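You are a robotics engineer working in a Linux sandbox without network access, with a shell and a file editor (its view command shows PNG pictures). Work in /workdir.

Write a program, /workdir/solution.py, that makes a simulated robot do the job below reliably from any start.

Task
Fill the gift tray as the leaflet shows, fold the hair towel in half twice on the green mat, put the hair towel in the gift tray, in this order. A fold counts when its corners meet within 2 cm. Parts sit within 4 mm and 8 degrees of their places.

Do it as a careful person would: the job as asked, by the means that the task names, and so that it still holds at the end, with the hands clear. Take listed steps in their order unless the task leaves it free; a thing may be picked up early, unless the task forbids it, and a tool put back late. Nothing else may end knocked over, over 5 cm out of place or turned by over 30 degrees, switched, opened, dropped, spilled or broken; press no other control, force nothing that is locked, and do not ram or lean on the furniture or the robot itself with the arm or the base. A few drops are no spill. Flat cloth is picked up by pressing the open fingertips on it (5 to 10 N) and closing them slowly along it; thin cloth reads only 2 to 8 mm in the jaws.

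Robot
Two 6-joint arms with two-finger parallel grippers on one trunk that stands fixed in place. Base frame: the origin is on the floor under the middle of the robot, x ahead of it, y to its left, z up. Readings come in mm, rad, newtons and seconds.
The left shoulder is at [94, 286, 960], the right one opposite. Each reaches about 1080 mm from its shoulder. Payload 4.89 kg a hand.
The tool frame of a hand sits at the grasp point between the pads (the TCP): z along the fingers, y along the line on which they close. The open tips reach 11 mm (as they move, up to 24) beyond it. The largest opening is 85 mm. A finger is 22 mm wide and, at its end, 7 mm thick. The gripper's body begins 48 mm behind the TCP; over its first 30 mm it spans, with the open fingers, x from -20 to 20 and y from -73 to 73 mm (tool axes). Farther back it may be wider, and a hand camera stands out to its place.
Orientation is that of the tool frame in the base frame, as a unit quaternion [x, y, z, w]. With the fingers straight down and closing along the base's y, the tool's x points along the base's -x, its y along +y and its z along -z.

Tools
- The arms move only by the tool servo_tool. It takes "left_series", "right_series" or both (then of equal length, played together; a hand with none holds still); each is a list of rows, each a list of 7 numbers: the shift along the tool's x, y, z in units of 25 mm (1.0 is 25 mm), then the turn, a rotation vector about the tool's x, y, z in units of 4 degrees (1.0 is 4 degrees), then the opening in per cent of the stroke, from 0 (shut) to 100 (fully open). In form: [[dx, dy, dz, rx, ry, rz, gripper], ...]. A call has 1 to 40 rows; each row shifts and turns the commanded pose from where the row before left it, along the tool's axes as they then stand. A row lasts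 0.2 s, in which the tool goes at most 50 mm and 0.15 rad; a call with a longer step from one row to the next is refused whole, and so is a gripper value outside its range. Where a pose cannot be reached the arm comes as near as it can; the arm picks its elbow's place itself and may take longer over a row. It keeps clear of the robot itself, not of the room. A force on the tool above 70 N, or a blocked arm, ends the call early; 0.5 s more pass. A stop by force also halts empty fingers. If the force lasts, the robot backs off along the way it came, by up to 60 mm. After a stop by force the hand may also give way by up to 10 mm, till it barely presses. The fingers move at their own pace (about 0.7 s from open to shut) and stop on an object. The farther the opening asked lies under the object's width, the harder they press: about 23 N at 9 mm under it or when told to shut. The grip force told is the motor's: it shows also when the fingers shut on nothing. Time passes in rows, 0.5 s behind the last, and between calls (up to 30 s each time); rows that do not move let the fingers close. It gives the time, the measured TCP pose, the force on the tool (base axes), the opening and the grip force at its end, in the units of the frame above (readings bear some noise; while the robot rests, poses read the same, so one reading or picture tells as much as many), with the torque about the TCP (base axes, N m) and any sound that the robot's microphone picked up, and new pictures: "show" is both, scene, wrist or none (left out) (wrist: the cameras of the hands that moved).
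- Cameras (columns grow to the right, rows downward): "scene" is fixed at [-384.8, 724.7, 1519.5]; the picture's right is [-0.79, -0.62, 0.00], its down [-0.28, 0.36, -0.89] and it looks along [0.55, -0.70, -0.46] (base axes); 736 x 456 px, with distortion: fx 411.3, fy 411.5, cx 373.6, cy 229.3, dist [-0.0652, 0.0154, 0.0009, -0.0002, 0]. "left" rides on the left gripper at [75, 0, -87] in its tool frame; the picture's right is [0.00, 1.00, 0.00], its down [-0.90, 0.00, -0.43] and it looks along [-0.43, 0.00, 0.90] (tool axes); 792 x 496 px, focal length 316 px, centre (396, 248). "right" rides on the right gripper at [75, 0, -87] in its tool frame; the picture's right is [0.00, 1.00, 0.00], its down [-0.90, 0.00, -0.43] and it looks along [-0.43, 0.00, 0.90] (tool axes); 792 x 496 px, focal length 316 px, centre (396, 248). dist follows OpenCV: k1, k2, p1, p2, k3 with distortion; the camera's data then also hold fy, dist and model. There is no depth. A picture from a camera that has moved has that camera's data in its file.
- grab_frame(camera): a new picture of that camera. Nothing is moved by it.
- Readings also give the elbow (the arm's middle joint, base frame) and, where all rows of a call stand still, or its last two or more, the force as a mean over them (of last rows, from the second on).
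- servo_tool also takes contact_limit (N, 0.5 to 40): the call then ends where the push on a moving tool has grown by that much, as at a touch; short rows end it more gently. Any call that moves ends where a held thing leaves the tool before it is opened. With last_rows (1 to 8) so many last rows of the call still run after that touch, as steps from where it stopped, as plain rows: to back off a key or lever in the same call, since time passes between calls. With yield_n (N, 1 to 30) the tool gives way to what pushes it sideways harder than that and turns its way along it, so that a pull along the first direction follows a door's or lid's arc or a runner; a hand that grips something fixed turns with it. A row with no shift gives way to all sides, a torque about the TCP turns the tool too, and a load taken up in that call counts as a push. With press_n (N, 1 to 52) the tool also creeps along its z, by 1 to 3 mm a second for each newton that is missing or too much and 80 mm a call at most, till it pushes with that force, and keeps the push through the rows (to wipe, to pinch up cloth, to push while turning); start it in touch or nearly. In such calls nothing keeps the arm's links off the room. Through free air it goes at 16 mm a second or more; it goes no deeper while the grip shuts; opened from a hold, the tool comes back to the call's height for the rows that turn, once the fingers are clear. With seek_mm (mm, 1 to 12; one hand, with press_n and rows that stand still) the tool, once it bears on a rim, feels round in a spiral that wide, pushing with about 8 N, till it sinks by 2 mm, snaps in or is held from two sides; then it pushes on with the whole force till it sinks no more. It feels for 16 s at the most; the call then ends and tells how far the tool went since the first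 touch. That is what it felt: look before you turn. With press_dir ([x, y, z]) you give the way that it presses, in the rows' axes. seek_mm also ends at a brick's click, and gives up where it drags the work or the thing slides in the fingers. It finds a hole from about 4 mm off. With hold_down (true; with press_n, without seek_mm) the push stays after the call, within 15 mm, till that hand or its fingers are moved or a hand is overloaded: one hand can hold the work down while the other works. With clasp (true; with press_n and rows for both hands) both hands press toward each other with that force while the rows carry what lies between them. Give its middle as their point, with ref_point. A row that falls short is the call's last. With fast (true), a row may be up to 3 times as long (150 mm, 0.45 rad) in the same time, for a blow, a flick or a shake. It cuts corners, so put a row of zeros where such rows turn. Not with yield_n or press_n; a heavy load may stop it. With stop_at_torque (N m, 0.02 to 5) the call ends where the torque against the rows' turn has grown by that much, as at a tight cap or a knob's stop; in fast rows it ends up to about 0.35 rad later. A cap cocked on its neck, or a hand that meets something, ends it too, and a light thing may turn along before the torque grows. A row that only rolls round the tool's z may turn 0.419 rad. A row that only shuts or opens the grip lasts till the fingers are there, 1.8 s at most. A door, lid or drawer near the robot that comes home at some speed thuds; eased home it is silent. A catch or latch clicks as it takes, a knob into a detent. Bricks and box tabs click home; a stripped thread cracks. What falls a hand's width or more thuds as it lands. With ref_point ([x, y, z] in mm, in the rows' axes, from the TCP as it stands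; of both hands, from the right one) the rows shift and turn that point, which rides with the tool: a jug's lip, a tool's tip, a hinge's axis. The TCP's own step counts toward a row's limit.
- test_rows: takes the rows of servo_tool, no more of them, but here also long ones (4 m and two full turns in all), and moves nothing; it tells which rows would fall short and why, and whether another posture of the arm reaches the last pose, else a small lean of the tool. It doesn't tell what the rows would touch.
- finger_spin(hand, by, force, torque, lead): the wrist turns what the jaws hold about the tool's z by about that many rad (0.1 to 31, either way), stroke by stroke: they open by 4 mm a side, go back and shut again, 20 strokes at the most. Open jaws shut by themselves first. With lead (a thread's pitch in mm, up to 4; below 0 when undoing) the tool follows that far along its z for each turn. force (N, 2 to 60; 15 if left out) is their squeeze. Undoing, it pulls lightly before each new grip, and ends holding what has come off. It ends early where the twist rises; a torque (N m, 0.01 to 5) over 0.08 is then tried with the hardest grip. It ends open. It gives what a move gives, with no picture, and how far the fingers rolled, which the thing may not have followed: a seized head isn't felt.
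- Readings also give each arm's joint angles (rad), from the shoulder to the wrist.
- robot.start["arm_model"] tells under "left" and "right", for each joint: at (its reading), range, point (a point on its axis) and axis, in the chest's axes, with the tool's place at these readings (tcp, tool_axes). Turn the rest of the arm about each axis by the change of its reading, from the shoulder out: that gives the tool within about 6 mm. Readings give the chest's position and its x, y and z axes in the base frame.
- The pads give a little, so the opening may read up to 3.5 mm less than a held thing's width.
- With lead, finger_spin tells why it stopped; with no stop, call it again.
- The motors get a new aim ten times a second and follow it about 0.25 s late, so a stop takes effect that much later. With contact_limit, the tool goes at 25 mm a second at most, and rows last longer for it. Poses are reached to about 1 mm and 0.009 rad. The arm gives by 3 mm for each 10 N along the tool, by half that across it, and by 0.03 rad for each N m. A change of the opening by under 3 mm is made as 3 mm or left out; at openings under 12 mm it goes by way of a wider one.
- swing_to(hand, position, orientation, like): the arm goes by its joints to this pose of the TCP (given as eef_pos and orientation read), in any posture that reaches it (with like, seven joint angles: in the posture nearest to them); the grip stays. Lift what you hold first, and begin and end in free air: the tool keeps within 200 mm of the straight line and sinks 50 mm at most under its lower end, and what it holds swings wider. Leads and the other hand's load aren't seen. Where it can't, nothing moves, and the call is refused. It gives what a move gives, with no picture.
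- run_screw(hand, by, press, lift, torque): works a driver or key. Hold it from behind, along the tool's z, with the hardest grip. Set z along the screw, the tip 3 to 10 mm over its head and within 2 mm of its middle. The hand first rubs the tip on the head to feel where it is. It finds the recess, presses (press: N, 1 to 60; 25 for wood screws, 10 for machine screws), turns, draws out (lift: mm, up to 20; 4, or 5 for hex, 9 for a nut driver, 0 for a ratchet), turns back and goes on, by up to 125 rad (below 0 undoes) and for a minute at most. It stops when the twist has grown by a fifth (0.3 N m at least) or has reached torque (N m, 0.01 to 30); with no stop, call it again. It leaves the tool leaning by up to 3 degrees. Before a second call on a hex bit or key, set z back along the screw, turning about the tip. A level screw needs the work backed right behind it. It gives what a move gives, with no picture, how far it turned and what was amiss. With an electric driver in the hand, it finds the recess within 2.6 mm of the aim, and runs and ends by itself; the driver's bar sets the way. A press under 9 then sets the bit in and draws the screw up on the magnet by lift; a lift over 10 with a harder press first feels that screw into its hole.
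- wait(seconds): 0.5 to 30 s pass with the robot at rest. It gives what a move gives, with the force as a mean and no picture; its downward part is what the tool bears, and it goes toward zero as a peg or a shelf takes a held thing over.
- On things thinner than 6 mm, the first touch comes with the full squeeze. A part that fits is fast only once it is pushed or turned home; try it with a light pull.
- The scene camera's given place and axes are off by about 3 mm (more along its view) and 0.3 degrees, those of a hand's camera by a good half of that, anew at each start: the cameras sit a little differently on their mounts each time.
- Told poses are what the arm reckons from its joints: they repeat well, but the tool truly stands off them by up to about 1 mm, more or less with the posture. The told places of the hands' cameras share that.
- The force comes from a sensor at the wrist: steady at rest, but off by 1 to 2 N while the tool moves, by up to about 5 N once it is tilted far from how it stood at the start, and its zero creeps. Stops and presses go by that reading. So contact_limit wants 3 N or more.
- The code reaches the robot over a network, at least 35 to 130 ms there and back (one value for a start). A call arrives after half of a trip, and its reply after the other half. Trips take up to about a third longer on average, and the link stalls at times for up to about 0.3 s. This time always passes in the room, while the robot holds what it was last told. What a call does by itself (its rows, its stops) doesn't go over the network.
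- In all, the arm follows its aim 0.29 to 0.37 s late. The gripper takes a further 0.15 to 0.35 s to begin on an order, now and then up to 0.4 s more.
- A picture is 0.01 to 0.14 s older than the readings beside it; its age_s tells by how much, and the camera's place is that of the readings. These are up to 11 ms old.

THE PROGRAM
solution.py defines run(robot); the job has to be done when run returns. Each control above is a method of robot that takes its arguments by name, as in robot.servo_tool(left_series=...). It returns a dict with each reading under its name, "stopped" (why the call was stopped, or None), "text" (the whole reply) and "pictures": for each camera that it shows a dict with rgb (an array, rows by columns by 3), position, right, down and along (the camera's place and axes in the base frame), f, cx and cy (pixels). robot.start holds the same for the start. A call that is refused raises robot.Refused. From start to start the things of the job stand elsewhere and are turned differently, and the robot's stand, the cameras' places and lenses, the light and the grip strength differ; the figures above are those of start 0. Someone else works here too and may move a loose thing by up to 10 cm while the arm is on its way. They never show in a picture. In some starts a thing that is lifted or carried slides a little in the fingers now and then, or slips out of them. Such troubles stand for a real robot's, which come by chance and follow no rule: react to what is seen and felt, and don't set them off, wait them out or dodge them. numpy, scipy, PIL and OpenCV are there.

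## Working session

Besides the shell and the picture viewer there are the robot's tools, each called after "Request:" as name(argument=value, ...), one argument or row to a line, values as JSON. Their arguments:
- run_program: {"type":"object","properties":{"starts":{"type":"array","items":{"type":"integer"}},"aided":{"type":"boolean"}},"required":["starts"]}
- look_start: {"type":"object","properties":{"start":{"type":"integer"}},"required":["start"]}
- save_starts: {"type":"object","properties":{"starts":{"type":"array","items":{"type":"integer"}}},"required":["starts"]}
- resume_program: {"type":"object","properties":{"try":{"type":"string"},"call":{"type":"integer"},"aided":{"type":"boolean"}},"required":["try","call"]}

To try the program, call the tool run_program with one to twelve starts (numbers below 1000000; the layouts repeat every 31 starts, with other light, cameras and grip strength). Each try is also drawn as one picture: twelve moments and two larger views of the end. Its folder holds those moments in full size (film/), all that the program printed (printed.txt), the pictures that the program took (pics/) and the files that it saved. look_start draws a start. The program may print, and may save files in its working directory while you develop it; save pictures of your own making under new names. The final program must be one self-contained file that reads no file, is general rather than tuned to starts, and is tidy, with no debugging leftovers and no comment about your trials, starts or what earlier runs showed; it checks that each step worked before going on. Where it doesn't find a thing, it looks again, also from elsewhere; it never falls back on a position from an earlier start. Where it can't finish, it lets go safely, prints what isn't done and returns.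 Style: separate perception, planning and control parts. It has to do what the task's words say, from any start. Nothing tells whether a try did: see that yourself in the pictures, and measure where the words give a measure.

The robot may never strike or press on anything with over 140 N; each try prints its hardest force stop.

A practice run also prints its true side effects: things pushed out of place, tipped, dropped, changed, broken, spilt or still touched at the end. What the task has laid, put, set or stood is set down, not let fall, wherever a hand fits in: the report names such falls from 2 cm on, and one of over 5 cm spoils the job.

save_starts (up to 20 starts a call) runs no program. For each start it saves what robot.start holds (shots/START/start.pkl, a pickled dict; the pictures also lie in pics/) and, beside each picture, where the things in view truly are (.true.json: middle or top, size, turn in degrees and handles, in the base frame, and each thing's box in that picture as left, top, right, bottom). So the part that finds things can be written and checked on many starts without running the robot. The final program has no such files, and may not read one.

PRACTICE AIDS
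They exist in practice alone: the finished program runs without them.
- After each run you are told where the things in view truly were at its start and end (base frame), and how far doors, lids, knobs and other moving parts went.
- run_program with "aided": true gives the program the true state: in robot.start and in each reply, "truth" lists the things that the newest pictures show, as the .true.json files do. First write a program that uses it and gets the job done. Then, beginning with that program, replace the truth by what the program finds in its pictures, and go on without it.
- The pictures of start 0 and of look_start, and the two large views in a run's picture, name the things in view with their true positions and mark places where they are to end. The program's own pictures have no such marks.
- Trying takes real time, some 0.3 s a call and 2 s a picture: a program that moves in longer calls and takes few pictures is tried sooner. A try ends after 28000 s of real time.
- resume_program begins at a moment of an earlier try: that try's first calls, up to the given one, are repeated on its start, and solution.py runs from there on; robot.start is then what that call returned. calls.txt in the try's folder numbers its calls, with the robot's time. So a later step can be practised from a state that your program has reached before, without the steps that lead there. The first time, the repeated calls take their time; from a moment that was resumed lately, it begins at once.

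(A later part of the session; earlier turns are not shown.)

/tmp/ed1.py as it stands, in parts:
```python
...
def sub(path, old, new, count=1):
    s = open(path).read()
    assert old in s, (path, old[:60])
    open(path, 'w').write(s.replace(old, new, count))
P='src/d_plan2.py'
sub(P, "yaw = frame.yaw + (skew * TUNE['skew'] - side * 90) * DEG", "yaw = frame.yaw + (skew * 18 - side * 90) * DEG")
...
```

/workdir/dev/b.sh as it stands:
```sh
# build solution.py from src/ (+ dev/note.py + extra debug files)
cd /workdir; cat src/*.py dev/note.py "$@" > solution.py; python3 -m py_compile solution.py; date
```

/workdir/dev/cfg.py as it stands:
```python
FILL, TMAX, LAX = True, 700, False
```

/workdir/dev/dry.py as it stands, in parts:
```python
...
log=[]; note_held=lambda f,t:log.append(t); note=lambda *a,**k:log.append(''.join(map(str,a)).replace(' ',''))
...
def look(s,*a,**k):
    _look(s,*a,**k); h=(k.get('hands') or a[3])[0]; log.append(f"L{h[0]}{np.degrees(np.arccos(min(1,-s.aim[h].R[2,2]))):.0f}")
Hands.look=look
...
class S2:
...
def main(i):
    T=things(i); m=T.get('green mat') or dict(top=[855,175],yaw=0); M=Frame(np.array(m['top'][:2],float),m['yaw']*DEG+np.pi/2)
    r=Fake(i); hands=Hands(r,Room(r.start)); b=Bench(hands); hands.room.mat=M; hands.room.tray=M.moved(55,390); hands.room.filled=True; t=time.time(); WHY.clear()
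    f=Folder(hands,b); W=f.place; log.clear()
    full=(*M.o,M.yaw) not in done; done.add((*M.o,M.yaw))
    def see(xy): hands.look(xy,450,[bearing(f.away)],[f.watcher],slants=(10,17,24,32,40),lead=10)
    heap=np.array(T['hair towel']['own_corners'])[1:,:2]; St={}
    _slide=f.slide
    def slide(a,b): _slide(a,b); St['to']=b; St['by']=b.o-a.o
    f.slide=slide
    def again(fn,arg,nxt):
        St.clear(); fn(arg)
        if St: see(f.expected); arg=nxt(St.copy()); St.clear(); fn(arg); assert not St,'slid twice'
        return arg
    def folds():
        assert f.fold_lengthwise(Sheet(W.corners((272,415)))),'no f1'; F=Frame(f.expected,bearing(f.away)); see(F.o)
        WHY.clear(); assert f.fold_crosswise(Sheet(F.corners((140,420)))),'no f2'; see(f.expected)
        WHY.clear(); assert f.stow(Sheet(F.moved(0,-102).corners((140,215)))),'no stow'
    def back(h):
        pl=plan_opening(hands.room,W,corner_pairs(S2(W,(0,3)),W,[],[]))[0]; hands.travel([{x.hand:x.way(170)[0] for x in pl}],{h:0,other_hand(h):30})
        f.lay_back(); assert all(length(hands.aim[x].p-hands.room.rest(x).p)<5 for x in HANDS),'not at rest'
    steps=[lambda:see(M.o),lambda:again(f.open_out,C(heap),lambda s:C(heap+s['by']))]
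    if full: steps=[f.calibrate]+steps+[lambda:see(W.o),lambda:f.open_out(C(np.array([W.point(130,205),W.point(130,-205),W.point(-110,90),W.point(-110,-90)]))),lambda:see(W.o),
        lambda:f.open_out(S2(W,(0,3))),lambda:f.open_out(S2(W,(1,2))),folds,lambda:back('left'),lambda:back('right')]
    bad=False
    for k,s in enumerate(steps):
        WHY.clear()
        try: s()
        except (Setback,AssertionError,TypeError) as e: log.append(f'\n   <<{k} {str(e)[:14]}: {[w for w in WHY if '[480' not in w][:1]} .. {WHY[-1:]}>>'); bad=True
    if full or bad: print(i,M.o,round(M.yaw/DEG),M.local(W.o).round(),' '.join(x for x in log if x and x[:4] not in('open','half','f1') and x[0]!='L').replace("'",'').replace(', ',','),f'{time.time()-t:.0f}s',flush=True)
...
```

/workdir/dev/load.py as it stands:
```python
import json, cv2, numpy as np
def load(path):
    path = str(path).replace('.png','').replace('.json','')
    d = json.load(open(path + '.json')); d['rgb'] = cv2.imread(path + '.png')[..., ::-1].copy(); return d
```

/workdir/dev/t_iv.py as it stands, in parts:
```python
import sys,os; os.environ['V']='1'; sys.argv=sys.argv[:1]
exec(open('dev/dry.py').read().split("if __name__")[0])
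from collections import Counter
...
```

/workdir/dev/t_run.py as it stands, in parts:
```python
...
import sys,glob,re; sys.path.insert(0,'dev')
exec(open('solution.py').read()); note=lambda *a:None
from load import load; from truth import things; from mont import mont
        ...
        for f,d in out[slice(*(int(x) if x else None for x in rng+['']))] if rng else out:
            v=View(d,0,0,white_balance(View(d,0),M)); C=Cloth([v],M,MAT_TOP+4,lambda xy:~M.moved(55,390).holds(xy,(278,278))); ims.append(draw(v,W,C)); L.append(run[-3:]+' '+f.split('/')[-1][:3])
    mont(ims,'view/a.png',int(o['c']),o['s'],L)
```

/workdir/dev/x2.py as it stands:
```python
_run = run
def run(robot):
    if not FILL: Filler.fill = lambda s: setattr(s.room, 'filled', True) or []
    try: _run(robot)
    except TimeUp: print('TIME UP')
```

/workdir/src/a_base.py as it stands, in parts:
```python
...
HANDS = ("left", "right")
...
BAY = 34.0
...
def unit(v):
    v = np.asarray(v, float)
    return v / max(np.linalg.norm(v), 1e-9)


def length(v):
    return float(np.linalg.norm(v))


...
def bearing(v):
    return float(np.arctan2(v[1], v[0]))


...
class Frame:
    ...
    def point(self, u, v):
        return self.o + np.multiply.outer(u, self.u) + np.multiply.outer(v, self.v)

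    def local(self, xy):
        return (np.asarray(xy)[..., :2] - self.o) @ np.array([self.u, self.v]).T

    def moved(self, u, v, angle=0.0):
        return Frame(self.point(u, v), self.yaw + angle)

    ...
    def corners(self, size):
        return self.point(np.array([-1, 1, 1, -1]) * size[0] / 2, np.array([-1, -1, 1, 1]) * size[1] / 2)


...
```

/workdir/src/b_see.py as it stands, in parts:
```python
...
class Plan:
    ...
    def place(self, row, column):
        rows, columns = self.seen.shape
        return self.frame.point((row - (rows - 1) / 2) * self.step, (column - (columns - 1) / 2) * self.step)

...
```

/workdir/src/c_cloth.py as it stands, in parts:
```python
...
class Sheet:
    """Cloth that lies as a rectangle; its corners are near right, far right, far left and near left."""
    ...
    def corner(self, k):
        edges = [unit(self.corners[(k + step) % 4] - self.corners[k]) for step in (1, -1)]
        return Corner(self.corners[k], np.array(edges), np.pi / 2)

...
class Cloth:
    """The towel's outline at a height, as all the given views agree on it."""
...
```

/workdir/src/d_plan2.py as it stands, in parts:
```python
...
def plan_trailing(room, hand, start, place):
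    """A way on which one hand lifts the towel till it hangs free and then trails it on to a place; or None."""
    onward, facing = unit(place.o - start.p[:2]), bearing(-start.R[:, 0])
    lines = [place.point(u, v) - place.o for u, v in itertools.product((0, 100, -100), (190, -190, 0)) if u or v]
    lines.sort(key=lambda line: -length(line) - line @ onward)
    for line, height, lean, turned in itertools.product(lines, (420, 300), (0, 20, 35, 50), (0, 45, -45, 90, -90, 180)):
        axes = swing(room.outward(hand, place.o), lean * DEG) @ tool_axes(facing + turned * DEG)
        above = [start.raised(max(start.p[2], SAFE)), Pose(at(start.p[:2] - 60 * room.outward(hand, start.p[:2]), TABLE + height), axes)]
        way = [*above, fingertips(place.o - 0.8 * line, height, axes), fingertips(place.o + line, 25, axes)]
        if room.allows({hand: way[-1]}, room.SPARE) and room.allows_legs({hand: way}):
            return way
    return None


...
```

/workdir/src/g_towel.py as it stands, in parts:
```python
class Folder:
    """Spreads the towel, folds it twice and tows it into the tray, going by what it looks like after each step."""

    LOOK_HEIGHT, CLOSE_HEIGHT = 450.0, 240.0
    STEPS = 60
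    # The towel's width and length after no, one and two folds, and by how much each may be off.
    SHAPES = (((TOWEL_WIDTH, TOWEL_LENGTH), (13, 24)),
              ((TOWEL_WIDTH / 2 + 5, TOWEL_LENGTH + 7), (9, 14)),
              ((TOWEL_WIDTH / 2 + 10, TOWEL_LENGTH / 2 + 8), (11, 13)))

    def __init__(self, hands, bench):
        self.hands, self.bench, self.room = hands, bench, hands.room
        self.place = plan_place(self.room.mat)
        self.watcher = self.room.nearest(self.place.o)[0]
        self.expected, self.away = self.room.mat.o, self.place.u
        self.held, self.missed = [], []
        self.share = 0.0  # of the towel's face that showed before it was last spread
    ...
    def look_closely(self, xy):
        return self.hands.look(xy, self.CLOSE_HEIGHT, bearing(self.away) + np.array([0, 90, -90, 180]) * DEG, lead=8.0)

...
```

```bash
cd /workdir; cat > /tmp/ed3.py <<'E'
exec(open('/tmp/ed1.py').read().split("P='src")[0])
P='dev/dry.py'
sub(P, "if full: steps=[f.calibrate]+steps+", "if full: steps=steps+")
sub(P, "h=(k.get('hands') or a[3])[0]; log", "h='l'; 0 and log")
sub(P, """def folds():""", """def cl(F,size):
        c=Cloth.__new__(Cloth); k=F.corners(size); c.outline=np.vstack([np.linspace(k[i],k[(i+1)%4],100,endpoint=False) for i in range(4)]); c.hidden=np.zeros(400,bool); c.centre=F.o; return c
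    def fetch(F,size):
        t=time.time(); f.fetch(cl(F,size)); h=min(HANDS,key=lambda h:hands.aim[h].p[2]); log.append(f'fetch{h[0]}{W.local(hands.aim[h].p).round().astype(int).tolist()}{time.time()-t:.0f}s')
    def close(F,size,stage):
        for k in ((1,2) if stage==1 else (1,)):
            c=Sheet(F.corners(size)).corner(k); f.look_closely(c.tip-40*c.outward)
        f.look_closely(F.o)
    def folds():""")
sub(P, "see(F.o)\n", "see(F.o); close(F,(140,420),1)\n")
sub(P, "'no f2'; see(f.expected)", "'no f2'; see(f.expected); close(F.moved(0,-102),(140,215),2); St['P']=F.moved(0,-102)")
sub(P, "'no stow'\n", "'no stow'\n        B=hands.room.tray.moved(BAY,0); hands.look(B.o,450,[bearing(f.away),0.],HANDS,slants=(10,17,24,32,40),lead=10); close(B,(140,215),3); fetch(B,(140,215)); fetch(St['P'],(140,215))\n")
E
python3 /tmp/ed3.py; time V=1 python3 dev/dry.py 2>&1 | cut -c1-330
```

```text
0 [ 775. -155.] 0 [18.  0.] o-10,32/14,20 nip o+114,20/0,20 o-10,32/0,20 o+114,20/0,20 F1(28,-26,0,(1.0,8,8,0),(1.0,8,8,0)) f2 [r,0,0,0,0] pulled44 towl0,0,35 spine l fetch fetchl[-125,-170]0s fetch fetchr[-126,181]0s 6s
1 [ 825. -205.] 0 [-32.   0.] o-126,44/0,20 nip o+126,20/0,20 o-10,44/0,20 o+126,20/0,20 F1(3,-26,0,(1.0,8,8,0),(1.0,8,8,0)) f2 [r,0,0,0,0] pulled44 towl10,20,35 spine l fetch fetchl[-124,-169]0s fetch fetchr[-126,182]0s 8s
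3 [855. 175.] 90 [16. 62.] o+10,20/0,20 nip o-114,20/0,44 o-114,20/0,44 o+114,20/14,20 F1(97,36,90,(0.8,-8,-24,180),(1.0,16,8,0)) f2 [l,0,0,24,0] pulled44 towr16,0,35 spine r fetch fetchl[0,-190]0s fetch fetchl[-126,-182]0s 17s
4 [ 825. -105.] 0 [-32.   0.] o-10,32/14,20 nip o+114,20/0,20 o-10,32/0,20 o+114,20/0,20 F1(-47,-26,0,(1.0,8,8,0),(1.0,8,8,0)) f2 [r,0,0,0,0] pulled44 towl0,10,35 spine l fetch fetchl[-126,-171]0s fetch fetchr[-125,179]0s 7s
5 [825.  -5.] 0 [-32.   0.] o-10,20/0,20 nip o+10,20/0,20 o-10,20/0,20 o+10,20/0,20 F1(-97,0,0,(1.0,8,8,0),(1.0,8,8,0)) f2 [l,0,0,24,0] pulled44 towl0,10,35 spine l fetch fetchl[-124,-176]0s fetch fetchr[72,174]0s 13s
7 [ 775. -105.] 0 [18.  0.] o-10,32/0,20 nip o+114,20/0,20 o-10,32/0,20 o+114,20/0,20 F1(3,-26,0,(1.0,8,8,0),(1.0,8,8,0)) f2 [r,0,0,0,0] pulled44 towl0,0,35 spine l fetch fetchl[-126,-171]0s fetch fetchr[-125,179]0s 7s
8 [775.  -5.] 0 [18.  0.] o-10,20/0,20 nip o+10,20/0,20 o-10,20/0,20 o+10,20/0,20 F1(-22,0,0,(1.0,8,8,0),(1.0,8,8,0)) f2 [l,0,0,34,0] pulled44 towl0,0,35 spine l fetch fetchl[-124,-176]0s fetch fetchr[-124,177]0s 9s
9 [775. -55.] 0 [18.  0.] o-10,32/0,20 nip o+114,20/0,20 o-10,32/0,20 o+114,20/0,20 F1(-22,-26,0,(1.0,8,8,0),(1.0,8,8,0)) f2 [r,0,0,0,0] pulled44 towl0,0,35 spine l fetch fetchl[-123,-175]0s fetch fetchr[-124,178]0s 8s
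12 [825. -55.] 0 [-32.   0.] o-10,32/0,20 nip o+114,20/0,20 o-10,32/0,20 o+114,20/0,20 F1(-72,-26,0,(1.0,8,8,0),(1.0,8,8,0)) f2 [r,0,0,0,0] pulled44 towl0,10,35 spine l fetch fetchl[-123,-175]0s fetch fetchr[-124,178]0s 10s
14 [775.  45.] 0 [ 18. -26.] o-10,20/0,20 nip o+10,20/0,20 o-10,20/0,20 o+10,20/0,20 F1(-47,-26,0,(1.0,8,8,0),(1.0,8,8,0)) f2 [l,0,0,24,0] pulled44 towl0,0,35 spine l fetch fetchl[-124,-177]0s fetch fetchr[73,174]0s 9s
17 [855.  75.] 90 [16. 62.] slide l [-146.   22.] 0 o+10,20/0,20 nip o-114,32/0,32 o-126,32/0,32 o+126,20/14,20 F1(81,28,90,(0.4,-16,-32,180),(1.0,8,8,0)) f2 [l,0,0,34,0] pulled44 towr0,0,35 spine r fetch fetchl[75,-179]0s fetch fetchl[-125,-179]0s 19s
20 [ 799. -269.] 45 [32. -0.] o-126,44/14,44 nip o+10,20/26,20 o-10,20/0,44 o+10,20/26,20 F1(-8,0,0,(1.0,8,8,0),(1.0,0,0,0)) f2 [r,0,0,12,0] pulled44 towl0,0,35 spine l fetch fetchr[-123,-176]0s fetch fetchr[-127,207]0s 12s
28 [825.  95.] 0 [-32. -26.] o-10,20/14,32 nip o+10,20/14,20 o-10,20/0,32 o+10,20/14,20 F1(-97,-26,0,(1.0,8,8,0),(1.0,8,8,0)) f2 [l,0,0,12,0] pulled44 towl0,10,35 spine l fetch fetchl[-125,-178]0s fetch fetchr[70,170]0s 10s
real	2m31.005s
user	2m30.553s
sys	0m0.105s
```

```bash
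cd /workdir; cat > /tmp/ed3.py <<'E'
exec(open('/tmp/ed1.py').read().split("P='src")[0])
P='src/d_plan2.py'
sub(P, '''    lines = [place.point(u, v) - place.o for u, v in itertools.product((0, 100, -100), (190, -190, 0)) if u or v]
    lines.sort(key=lambda line: -length(line) - line @ onward)
''', '''    ends = [(0, 190), (0, -190), (80, 170), (80, -170), (-70, 170), (-70, -170), (100, 0), (-70, 0)]
    lines = sorted((place.point(*end) - place.o for end in ends), key=lambda line: unit(line) @ onward < -0.4)
''')
E
python3 /tmp/ed3.py; bash dev/b.sh dev/cfg.py dev/x2.py; V=1 python3 dev/dry.py 1 3 5 2>&1 | cut -c1-330
```

```text
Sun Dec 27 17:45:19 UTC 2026
1 [ 825. -205.] 0 [-32.   0.] o-126,44/0,20 nip o+126,20/0,20 o-10,44/0,20 o+126,20/0,20 F1(3,-26,0,(1.0,8,8,0),(1.0,8,8,0)) f2 [r,0,0,0,0] pulled44 towl10,20,35 spine l fetch fetchl[-94,-149]0s fetch fetchr[0,190]0s 8s
3 [855. 175.] 90 [16. 62.] o+10,20/0,20 nip o-114,20/0,44 o-114,20/0,44 o+114,20/14,20 F1(97,36,90,(0.8,-8,-24,180),(1.0,16,8,0)) f2 [l,0,0,24,0] pulled44 towr16,0,35 spine r fetch fetchl[0,-190]0s fetch fetchl[-26,-182]0s 17s
5 [825.  -5.] 0 [-32.   0.] o-10,20/0,20 nip o+10,20/0,20 o-10,20/0,20 o+10,20/0,20 F1(-97,0,0,(1.0,8,8,0),(1.0,8,8,0)) f2 [l,0,0,24,0] pulled44 towl0,10,35 spine l fetch fetchl[-24,-176]0s fetch fetchr[-24,177]0s 12s
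```

Request:
run_program(
  starts=[775],
  aided=true,
)

```text
start 775: the program ran to its end; ended at 730 s after 278 calls; force stops 0; side effects: none; picture: runs/051_start775/film.png
truly, at the start (base frame, mm): mini shampoo middle [654.0, 365.0, 782.0], turned 115.0 degrees; mini conditioner middle [629.0, 277.0, 782.0], turned 74.0 degrees; mini shower gel middle [655.0, 218.0, 782.0], turned -85.0 degrees; wrapped soap middle [635.0, 143.0, 760.0], turned 158.0 degrees; hair towel middle [795.0, -185.0, 762.0], its own corners [[793.0, -189.0, 746.0], [919.0, -281.0, 749.0], [865.0, -75.0, 745.0], [678.0, -76.0, 745.0]], 38% lying open; green mat top [775.0, -155.0, 742.0], turned -90.0 degrees; gift tray top [864.0, 235.0, 745.0], turned 180.0 degrees; gift tray middle [830.0, 235.0, 757.0], turned 180.0 degrees
truly, at the end (base frame, mm): mini shampoo middle [732.0, 333.0, 787.0], turned 115.0 degrees; mini conditioner middle [733.0, 275.0, 787.0], turned 75.0 degrees; mini shower gel middle [733.0, 216.0, 787.0], turned -85.0 degrees; wrapped soap middle [732.0, 144.0, 765.0], turned 179.0 degrees; hair towel middle [834.0, -146.0, 749.0], its own corners [[829.0, 73.0, 745.0], [840.0, 64.0, 751.0], [958.0, -327.0, 752.0], [951.0, -323.0, 745.0]], 52% lying open; green mat top [775.0, -155.0, 742.0], turned -90.0 degrees; gift tray top [864.0, 235.0, 745.0], turned 180.0 degrees; gift tray middle [830.0, 235.0, 757.0], turned 180.0 degrees; red mailer back wall middle [811.0, -735.0, 741.0], turned to -0.0 degrees (shut 90.0, open 0.0); red mailer middle [733.0, -735.0, 741.0], turned -90.0 degrees; red mailer lid middle [887.0, -735.0, 741.0], turned to -0.0 degrees (shut 90.0, open 0.0); gift leaflet middle [1113.0, -10.0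, 873.0], turned -89.0 degrees
truly, parts that move: red mailer left front ear turns from 90 (shut) to 0 (open) degrees: -0 at the start, -0 to -0 on the way, -0 at the end; red mailer left inner wall turns from 90 (shut) to 0 (open) degrees: -0 at the start, -0 to -0 on the way, -0 at the end; red mailer left wall top turns from 90 (shut) to 0 (open) degrees: -0 at the start, -0 to -0 on the way, -0 at the end; red mailer left outer wall turns from 90 (shut) to 0 (open) degrees: -0 at the start, -0 to -0 on the way, -0 at the end; red mailer left back ear turns from 90 (shut) to 0 (open) degrees: 0 at the start, 0 to 0 on the way, 0 at the end; red mailer left lid wing turns from 90 (shut) to 0 (open) degrees: 0 at the start, 0 to 0 on the way, 0 at the end; red mailer front wall turns from 90 (shut) to 0 (open) degrees: 0 at the start, 0 to 0 on the way, 0 at the end; red mailer lid turns from 90 (shut) to 0 (open) degrees: -0 at the start, -0 to -0 on the way, -0 at the end
 sham [0.1, -0.5] cond [1.2, -0.3] show [0.8, -0.2] soap [0.4, -0.9]t111 a0.39  
  open-1 [(3,32),(1,31)] [8.8, 6.0];  half 194 [8.0, 4.1];t164 a0.57  
  open+1 [(2,36),(1,34)] [7.1, 10.8];  half 168 [6.0, 9.9];t211 a0.77  
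  open-1 [(3,33),(0,31)] [4.3, 6.9];  half 166 [4.3, 4.3];t251 a0.99 (4,11) [274,269,398,418] [[0,-3],[-1,-2],[2,-1],[0,-1]]
 F1 (35,-26,0,(1.0,8,8,0),(1.0,8,8,0))  f1 [6.4, 4.1];t290 a0.52 (4,15) [143,139,417,423] [[-11,7],[-3,2],[-5,-1],[-3,-6]]
 e0,0#0 e8,0#1  f2 ['r', 0, 0, 0, 0] [10.4]; w0.0 w0.0 w1.3 pulled 8t331 a0.27 (12,9) [143,145,207,218] S15 [[-12,10],[-4,6],[-12,1],[-5,15]]
 e0,10#2 w4.4#3 tow l0,0,35  spine l [10.8];t372 a0.27 (9,6) [149,135,200,219] S11 [[-15,10],[-10,5],[-12,3],[-9,14]]
  MISS l 0.0 [];  fetch [8.8];t416 a0.46 (2,37) 
  open+1 [(1,14),(3,107)] [8.0, 4.8];  half 193 [6.9, 2.4];t465 a0.41 (14,15) [106,136,433,388] [[3,-6],[-60,50],[-5,-1],[-22,-17]]
  MISS l 1.5 [1.5];  MISS r 0.0 [10.8];nip  open-1 [(1,99),(3,54)] [10.4, 11.2];  half 177 [8.8, 10.4];t537 a0.53 (6,34) 
  open-1 [(0,107),(2,1)] [9.2, 7.1];  half 185 [7.1, 6.9];t584 a0.38  
  MISS l 0.0 [];nip  open+1 [(0,27),(2,25)] [7.6, 3.6];  half 174 [6.0, 2.8];t643 a0.68  
  open-1 [(0,99),(3,31)] [9.9, 4.3];  half 181 [7.6, 4.3];t686 a0.97 (4,12) [273,263,392,406] [[-1,-1],[0,1],[-5,1],[-5,2]]
 F1 (59,0,0,(1.0,8,8,0),(1.0,8,8,0))  f1 [6.0, 6.4];TIME UP
```

```bash
cd /workdir; sed -i 's/C=Cloth(\[v\],M,MAT_TOP+4,lambda xy:~M.moved(55,390).holds(xy,(278,278)))/C=Cloth([v],M,M.moved(55,390))/; s/ims.append(draw(v,W,C))/ims.append(draw(v,W if M.local(C.centre)[1]<250 else M.moved(55,390),C))/; s/note=lambda \*a:None/note=lambda *a,**k:None/' dev/t_run.py; rm -f view/a.png; python3 dev/t_run.py -c 4 -s 0.75 '051*:4:'
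```

```text
(no output)
```

View /workdir/view/a.png

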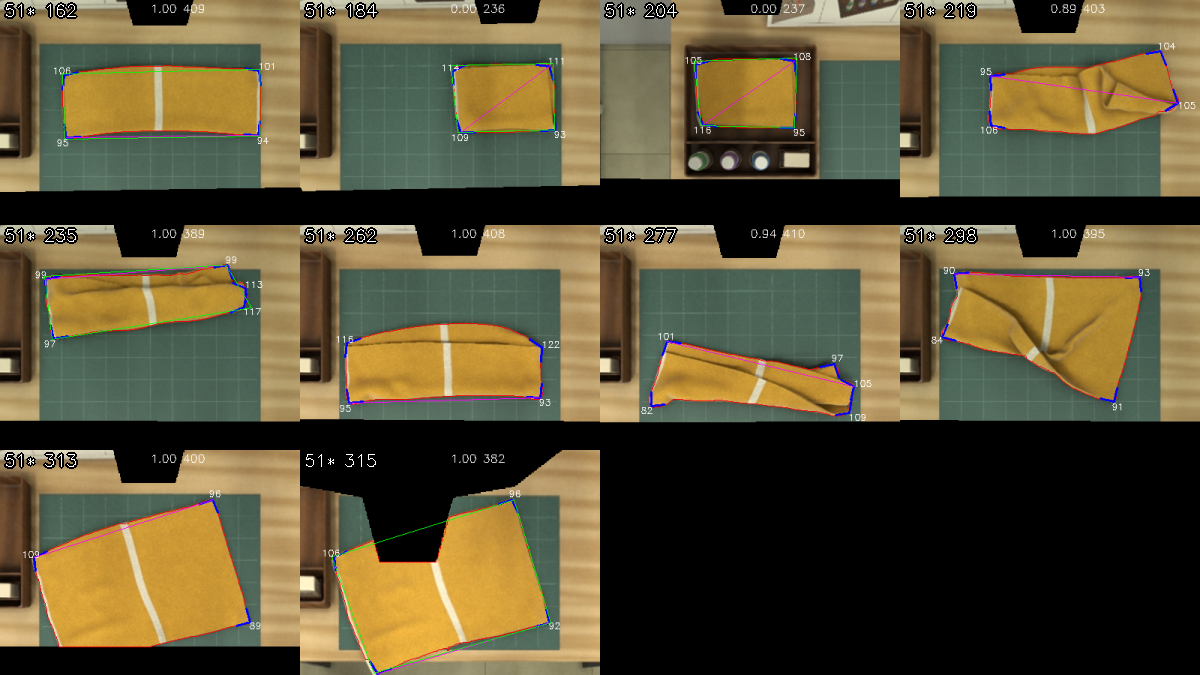

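```bash
cd /workdir; sed -i 's|((TOWEL_WIDTH / 2 + 10, TOWEL_LENGTH / 2 + 8), (11, 13)))|((TOWEL_WIDTH / 2 + 8, TOWEL_LENGTH / 2 + 6), (14, 21)))|' src/g_towel.py; echo "FILL, TMAX, LAX = True, 800, False" > dev/cfg.py; bash dev/b.sh dev/cfg.py dev/x2.py; python3 -c "
for s in (776,778,779,780,782,783,784,787,789,792,795,803): print(s,s%31,end='; ')"
```

```text
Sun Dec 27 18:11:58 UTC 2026
776 1; 778 3; 779 4; 780 5; 782 7; 783 8; 784 9; 787 12; 789 14; 792 17; 795 20; 803 28; 
```

Request:
run_program(
  starts=[776,778,779,780,782,783,784,787,789,792,795,803],
  aided=true,
)

```text
start 776: the program ran to its end; ended at 805 s after 287 calls; force stops 0; side effects: none; picture: runs/052_start776/film.png
truly, at the start (base frame, mm): mini shampoo middle [714.0, 299.0, 782.0], turned 91.0 degrees; mini conditioner middle [701.0, 216.0, 782.0], turned -80.0 degrees; mini shower gel middle [664.0, 279.0, 782.0], turned -3.0 degrees; wrapped soap middle [698.0, 83.0, 760.0], turned -158.0 degrees; hair towel middle [853.0, -282.0, 763.0], its own corners [[838.0, -298.0, 745.0], [966.0, -384.0, 747.0], [918.0, -146.0, 745.0], [731.0, -173.0, 745.0]], 34% lying open; green mat top [825.0, -205.0, 742.0], turned -90.0 degrees; gift tray top [914.0, 185.0, 745.0], turned 180.0 degrees; gift tray middle [880.0, 185.0, 757.0], turned 180.0 degrees
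truly, at the end (base frame, mm): mini shampoo middle [783.0, 283.0, 787.0], turned 91.0 degrees; mini conditioner middle [782.0, 225.0, 787.0], turned -80.0 degrees; mini shower gel middle [781.0, 166.0, 787.0], turned -4.0 degrees; wrapped soap middle [782.0, 95.0, 765.0], turned -180.0 degrees; hair towel middle [869.0, -183.0, 748.0], its own corners [[793.0, -250.0, 747.0], [948.0, -426.0, 745.0], [674.0, -138.0, 745.0], [864.0, 47.0, 768.0]], 65% lying open; green mat top [825.0, -205.0, 742.0], turned -90.0 degrees; gift tray top [914.0, 184.0, 745.0], turned -180.0 degrees; gift tray middle [880.0, 184.0, 757.0], turned -180.0 degrees; red mailer left inner wall middle [783.0, -611.0, 741.0], turned to -0.0 degrees (shut 90.0, open 0.0); red mailer left lid wing middle [938.0, -689.0, 741.0], turned to 0.0 degrees (shut 90.0, open 0.0); gift leaflet middle [1182.0, -159.0, 873.0], turned -91.0 degrees; red mailer back wall middle [861.0, -785.0, 741.0], turned to -0.0 degrees (shut 90.0, open 0.0); red mailer lid middle [937.0, -785.0, 741.0], turned to -0.0 degrees (shut 90.0, open 0.0); red mailer middle [783.0, -785.0, 741.0], turned -90.0 degrees; red mailer tuck flap middle [1010.0, -785.0, 741.0], turned to -0.0 degrees (shut 90.0, open 0.0); red mailer front wall middle [705.0, -785.0, 741.0], turned to 0.0 degrees (shut 90.0, open 0.0)
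truly, parts that move: red mailer left outer wall turns from 90 (shut) to 0 (open) degrees: -0 at the start, -0 to -0 on the way, -0 at the end; red mailer left back ear turns from 90 (shut) to 0 (open) degrees: 0 at the start, 0 to 0 on the way, 0 at the end; red mailer left inner wall turns from 90 (shut) to 0 (open) degrees: -0 at the start, -0 to -0 on the way, -0 at the end; red mailer left wall top turns from 90 (shut) to 0 (open) degrees: -0 at the start, -0 to -0 on the way, -0 at the end; red mailer left front ear turns from 90 (shut) to 0 (open) degrees: -0 at the start, -0 to -0 on the way, -0 at the end; red mailer left lid wing turns from 90 (shut) to 0 (open) degrees: 0 at the start, 0 to 0 on the way, 0 at the end; red mailer lid turns from 90 (shut) to 0 (open) degrees: -0 at the start, -0 to -0 on the way, -0 at the end; red mailer front wall turns from 90 (shut) to 0 (open) degrees: 0 at the start, 0 to 0 on the way, 0 at the end
 STOCK show None sham [0.5, 0.2] cond [-0.2, -1.5] show [-1.5, 0.5] soap [-0.4, 2.1]t128 a0.34  
  open-1 [(3,29),(1,32)] [6.4, 3.6];  half 185 [6.0, 3.2];t180 a0.54  
  open+1 [(2,35),(1,22)] [7.2, 10.8];  half 142 [6.0, 8.8];t228 a0.61  
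  open-1 [(3,30),(1,40)] [6.0, 8.8];  half 192 [5.6, 6.0];t277 a0.60  
nip  open+1 [(3,40),(0,33)] [6.8, 3.6];  half 174 [4.0, 3.6];t316 a0.58  
  open-1 [(3,26),(1,33)] [6.0, 4.4];  half 192 [4.8, 4.4];t360 a0.60  
 STOP step:1674>open_out:1767>take:1723>pinch:1360 stopped in row 8 (right hand): the held thing left the tool; the comma {'l': ([814, -111, 772], [1.0, 1.0, 2.0]), 'r': ([697, -408, 771], [-0.0, 0.0, 2.0])}
nip  open+1 [(2,35),(1,36)] [6.4, 4.4];Trying again: the towel slipped from the fingers
t410 a0.44  
  open+1 [(0,31),(2,27)] [6.8, 12.4];  half 176 [4.8, 7.2];t454 a0.57  
  open-1 [(1,31),(2,26)] [4.4, 6.4];  half 165 [4.0, 5.6];t499 a0.93 (3,17) [254,263,373,411] [[-3,5],[-3,-6],[-1,-3],[9,-24]]
  MISS r 2.0 [2.0];  fetch [6.0];t540 a0.45  
  open-1 [(2,35),(0,37)] [8.4, 8.4];  half 188 [7.2, 8.0];t590 a0.39  
  MISS l 0.0 [];nip  open+1 [(2,31),(1,33)] [7.2, 8.4];  half 161 [6.8];Trying again: the towel slipped from the fingers
t658 a0.46  
  open+1 [(2,35),(0,56)] [6.4, 8.0];  half 186 [6.4, 7.2];t709 a0.60  
  open-1 [(2,27),(1,32)] [6.8, 4.4];  half 167 [4.0, 4.0];t757 a0.92  
  open+1 [(3,42),(1,32)] [6.8, 4.4];  half 193 [6.8, 4.4];TIME UP

start 778: the program ran to its end; ended at 830 s after 305 calls; force stops 0; side effects: none; picture: runs/052_start778/film.png
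truly, at the start (base frame, mm): mini shampoo middle [336.0, 19.0, 782.0], turned -123.0 degrees; mini conditioner middle [392.0, 36.0, 782.0], turned -1.0 degrees; mini shower gel middle [477.0, 52.0, 782.0], turned 20.0 degrees; wrapped soap middle [572.0, 35.0, 760.0], turned -25.0 degrees; hair towel middle [873.0, 176.0, 766.0], its own corners [[882.0, 167.0, 745.0], [936.0, 310.0, 752.0], [815.0, 239.0, 781.0], [762.0, 43.0, 745.0]], 30% lying open; green mat top [855.0, 175.0, 742.0], turned 0.0 degrees; gift tray top [465.0, 264.0, 745.0], turned -90.0 degrees; gift leaflet middle [732.0, 515.0, 873.0], turned 11.0 degrees; gift tray middle [465.0, 230.0, 757.0], turned -90.0 degrees
truly, at the end (base frame, mm): mini shampoo middle [367.0, 133.0, 787.0], turned -123.0 degrees; mini conditioner middle [426.0, 133.0, 787.0], turned -1.0 degrees; mini shower gel middle [483.0, 133.0, 787.0], turned 19.0 degrees; wrapped soap middle [555.0, 132.0, 765.0], turned -90.0 degrees; hair towel middle [790.0, 184.0, 745.0], its own corners [[926.0, 390.0, 745.0], [650.0, 390.0, 743.0], [666.0, -26.0, 737.0], [931.0, -14.0, 743.0]], 98% lying open; green mat top [855.0, 175.0, 742.0], turned 0.0 degrees; gift leaflet middle [732.0, 515.0, 873.0], turned 11.0 degrees; red mailer left inner wall middle [1261.0, 133.0, 741.0], turned to -0.0 degrees (shut 90.0, open 0.0)
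truly, parts that move: red mailer left inner wall turns from 90 (shut) to 0 (open) degrees: -0 at the start, -0 to -0 on the way, -0 at the end; red mailer left back ear turns from 90 (shut) to 0 (open) degrees: 0 at the start, 0 to 0 on the way, 0 at the end; red mailer left lid wing turns from 90 (shut) to 0 (open) degrees: 0 at the start, 0 to 0 on the way, 0 at the end; red mailer left outer wall turns from 90 (shut) to 0 (open) degrees: -0 at the start, -0 to -0 on the way, -0 at the end; red mailer left front ear turns from 90 (shut) to 0 (open) degrees: -0 at the start, -0 to -0 on the way, -0 at the end; red mailer left wall top turns from 90 (shut) to 0 (open) degrees: -0 at the start, -0 to -0 on the way, -0 at the end
 sham [0.8, -0.8] cond [0.8, -0.8] show [0.8, 0.8]Trying again: the soap is not in the jaws
 fallen 0.82 0 [-175.0, -61.0] near 1 ([-1, 1, 2], 0)
 soap [0.2, -0.4]t149 a0.29 (58,72) 
  open-1 [(1,31),(3,32)] [3.6, 4.0];  half 191 [3.6, 4.0];t202 a0.53  
  open+1 [(0,33),(3,20)] [4.0, 6.4];  half 165 [4.0, 4.4];t253 a0.95 (6,15) [252,275,406,392] [[1,-9],[10,12],[2,-1],[2,0]]
  open-1 [(1,34),(2,36)] [3.6, 4.4];  half 173 [3.6, 4.0];t296 a0.98 (5,12) [271,257,384,416] [[1,-2],[1,0],[1,1],[-8,0]]
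  open+1 [(0,37),(3,41)] [4.4, 6.4];  half 168 [4.4, 4.0];t342 a0.95 (3,15) [272,260,410,379] [[0,-5],[1,-6],[6,5],[2,1]]
  open-1 [(1,35),(2,37)] [4.0, 6.4];  half 166 [3.6, 4.0];t391 a0.98 (3,12) [269,270,399,412] [[2,-1],[3,-4],[2,2],[1,0]]
 F1 (81,36,92,(0.8,-8,-24,180),(1.0,16,8,0))  f1 [4.0, 4.8];t437 a0.52 (7,16) [141,134,420,427] [[-6,11],[-4,2],[-6,1],[-1,-10]]
 e0,8#0 e23,0#1 REJECTnip  open-1 [(0,27),(2,20)] [10.0, 18.9];Trying again: the towel slipped from the fingers
t481 a0.52 (6,16) [142,134,419,426] [[-6,11],[-4,2],[-6,2],[-1,-9]]
  MISS l 0.0 [];  open-1 [(0,28),(2,19)] [6.0, 4.0];  half 187 [5.2, 4.0];t547 a0.60  
  open-1 [(1,35),(2,30)] [4.0, 8.8];  half 167 [3.6, 7.2];t597 a0.64  
  MISS r 0.0 [4.0];nip  open+1 [(0,32),(3,65)] [4.0, 7.2];  half 173 [3.2, 6.0];t654 a0.70  
  open-1 [(1,32),(3,93)] [4.8, 6.8];  half 192 [4.8, 5.2];t707 a0.77  
  open+1 [(0,32),(3,38)] [4.0, 4.0];  half 137 [4.0, 4.0];t752 a0.93 (5,47) 
  open-1 [(1,32),(2,41)] [4.0, 4.4];  half 154 [4.0, 4.0];t793 a0.95 (7,28) 
  open+1 [(0,33),(3,51)] [4.0, 3.6];  half 159 [4.0, 3.2];TIME UP

start 779: the program ran to its end; ended at 374 s after 172 calls; force stops 0; side effects: none; picture: runs/052_start779/film.png
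truly, at the start (base frame, mm): mini shampoo middle [682.0, 402.0, 782.0], turned -88.0 degrees; mini conditioner middle [671.0, 353.0, 782.0], turned -94.0 degrees; mini shower gel middle [681.0, 245.0, 782.0], turned 113.0 degrees; wrapped soap middle [677.0, 161.0, 760.0], turned 7.0 degrees; hair towel middle [836.0, -169.0, 763.0], its own corners [[842.0, -165.0, 745.0], [967.0, -215.0, 746.0], [857.0, -20.0, 745.0], [692.0, -77.0, 745.0]], 31% lying open; green mat top [825.0, -105.0, 742.0], turned -90.0 degrees; gift tray top [914.0, 285.0, 745.0], turned 180.0 degrees; gift tray middle [880.0, 285.0, 757.0], turned 180.0 degrees
truly, at the end (base frame, mm): mini shampoo middle [783.0, 384.0, 787.0], turned -88.0 degrees; mini conditioner middle [782.0, 325.0, 787.0], turned -94.0 degrees; mini shower gel middle [782.0, 266.0, 787.0], turned 113.0 degrees; wrapped soap middle [782.0, 194.0, 765.0], turned -1.0 degrees; hair towel middle [929.0, 297.0, 757.0], its own corners [[1003.0, 209.0, 748.0], [1006.0, 202.0, 752.0], [1000.0, 200.0, 761.0], [996.0, 211.0, 767.0]], 26% lying open; green mat top [825.0, -105.0, 742.0], turned -90.0 degrees; gift tray top [914.0, 285.0, 745.0], turned 180.0 degrees; red mailer left front ear middle [706.0, -578.0, 741.0], turned to -0.0 degrees (shut 90.0, open 0.0)
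truly, parts that move: red mailer left front ear turns from 90 (shut) to 0 (open) degrees: -0 at the start, -0 to -0 on the way, -0 at the end; red mailer left inner wall turns from 90 (shut) to 0 (open) degrees: -0 at the start, -0 to -0 on the way, -0 at the end; red mailer left outer wall turns from 90 (shut) to 0 (open) degrees: -0 at the start, -0 to -0 on the way, -0 at the end; red mailer left back ear turns from 90 (shut) to 0 (open) degrees: 0 at the start, 0 to 0 on the way, 0 at the end; red mailer left wall top turns from 90 (shut) to 0 (open) degrees: -0 at the start, -0 to -0 on the way, -0 at the end; red mailer left lid wing turns from 90 (shut) to 0 (open) degrees: 0 at the start, 0 to 0 on the way, 0 at the end; red mailer front wall turns from 90 (shut) to 0 (open) degrees: 0 at the start, 0 to 0 on the way, 0 at the end; red mailer lid turns from 90 (shut) to 0 (open) degrees: -0 at the start, -0 to -0 on the way, -0 at the end
 sham [1.2, -0.1] cond [0.1, -0.3] show [0.2, -0.3] soap [0.0, -1.1]t117 a0.33  
  open-1 [(3,33),(1,30)] [4.8, 7.1];  half 193 [4.3, 4.1];t167 a0.60  
  open+1 [(2,34),(1,30)] [4.3, 4.8];  half 164 [4.3, 4.3];t209 a0.88  
  open-1 [(3,34),(0,27)] [4.3, 4.3];  half 166 [4.3, 4.3];t251 a1.00 (4,10) [272,272,400,419] [[1,1],[-4,4],[-2,2],[0,2]]
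 F1 (-38,-26,0,(1.0,8,8,0),(1.0,8,8,0))  f1 [4.1, 4.3];t285 a0.52 (5,14) [142,139,419,427] [[-10,13],[-3,9],[-6,2],[-3,-5]]
 e0,8#0 e8,0#1  f2 ['r', 0, 0, 0, 0] [9.9]; w1.2 pulled 0t322 a0.27 (11,9) [145,145,206,220] S13 [[-9,12],[-1,8],[-8,5],[-10,18]]
 e8,12#2 w3.7#3 tow l0,10,35  spine l [8.4];t358 a0.26 (7,6) [149,135,209,215] S13 [[-8,12],[-6,4],[-12,3],[-15,14]]
 e8,10#4Done.

start 780: the program ran to its end; ended at 426 s after 188 calls; force stops 0; side effects: none; picture: runs/052_start780/film.png
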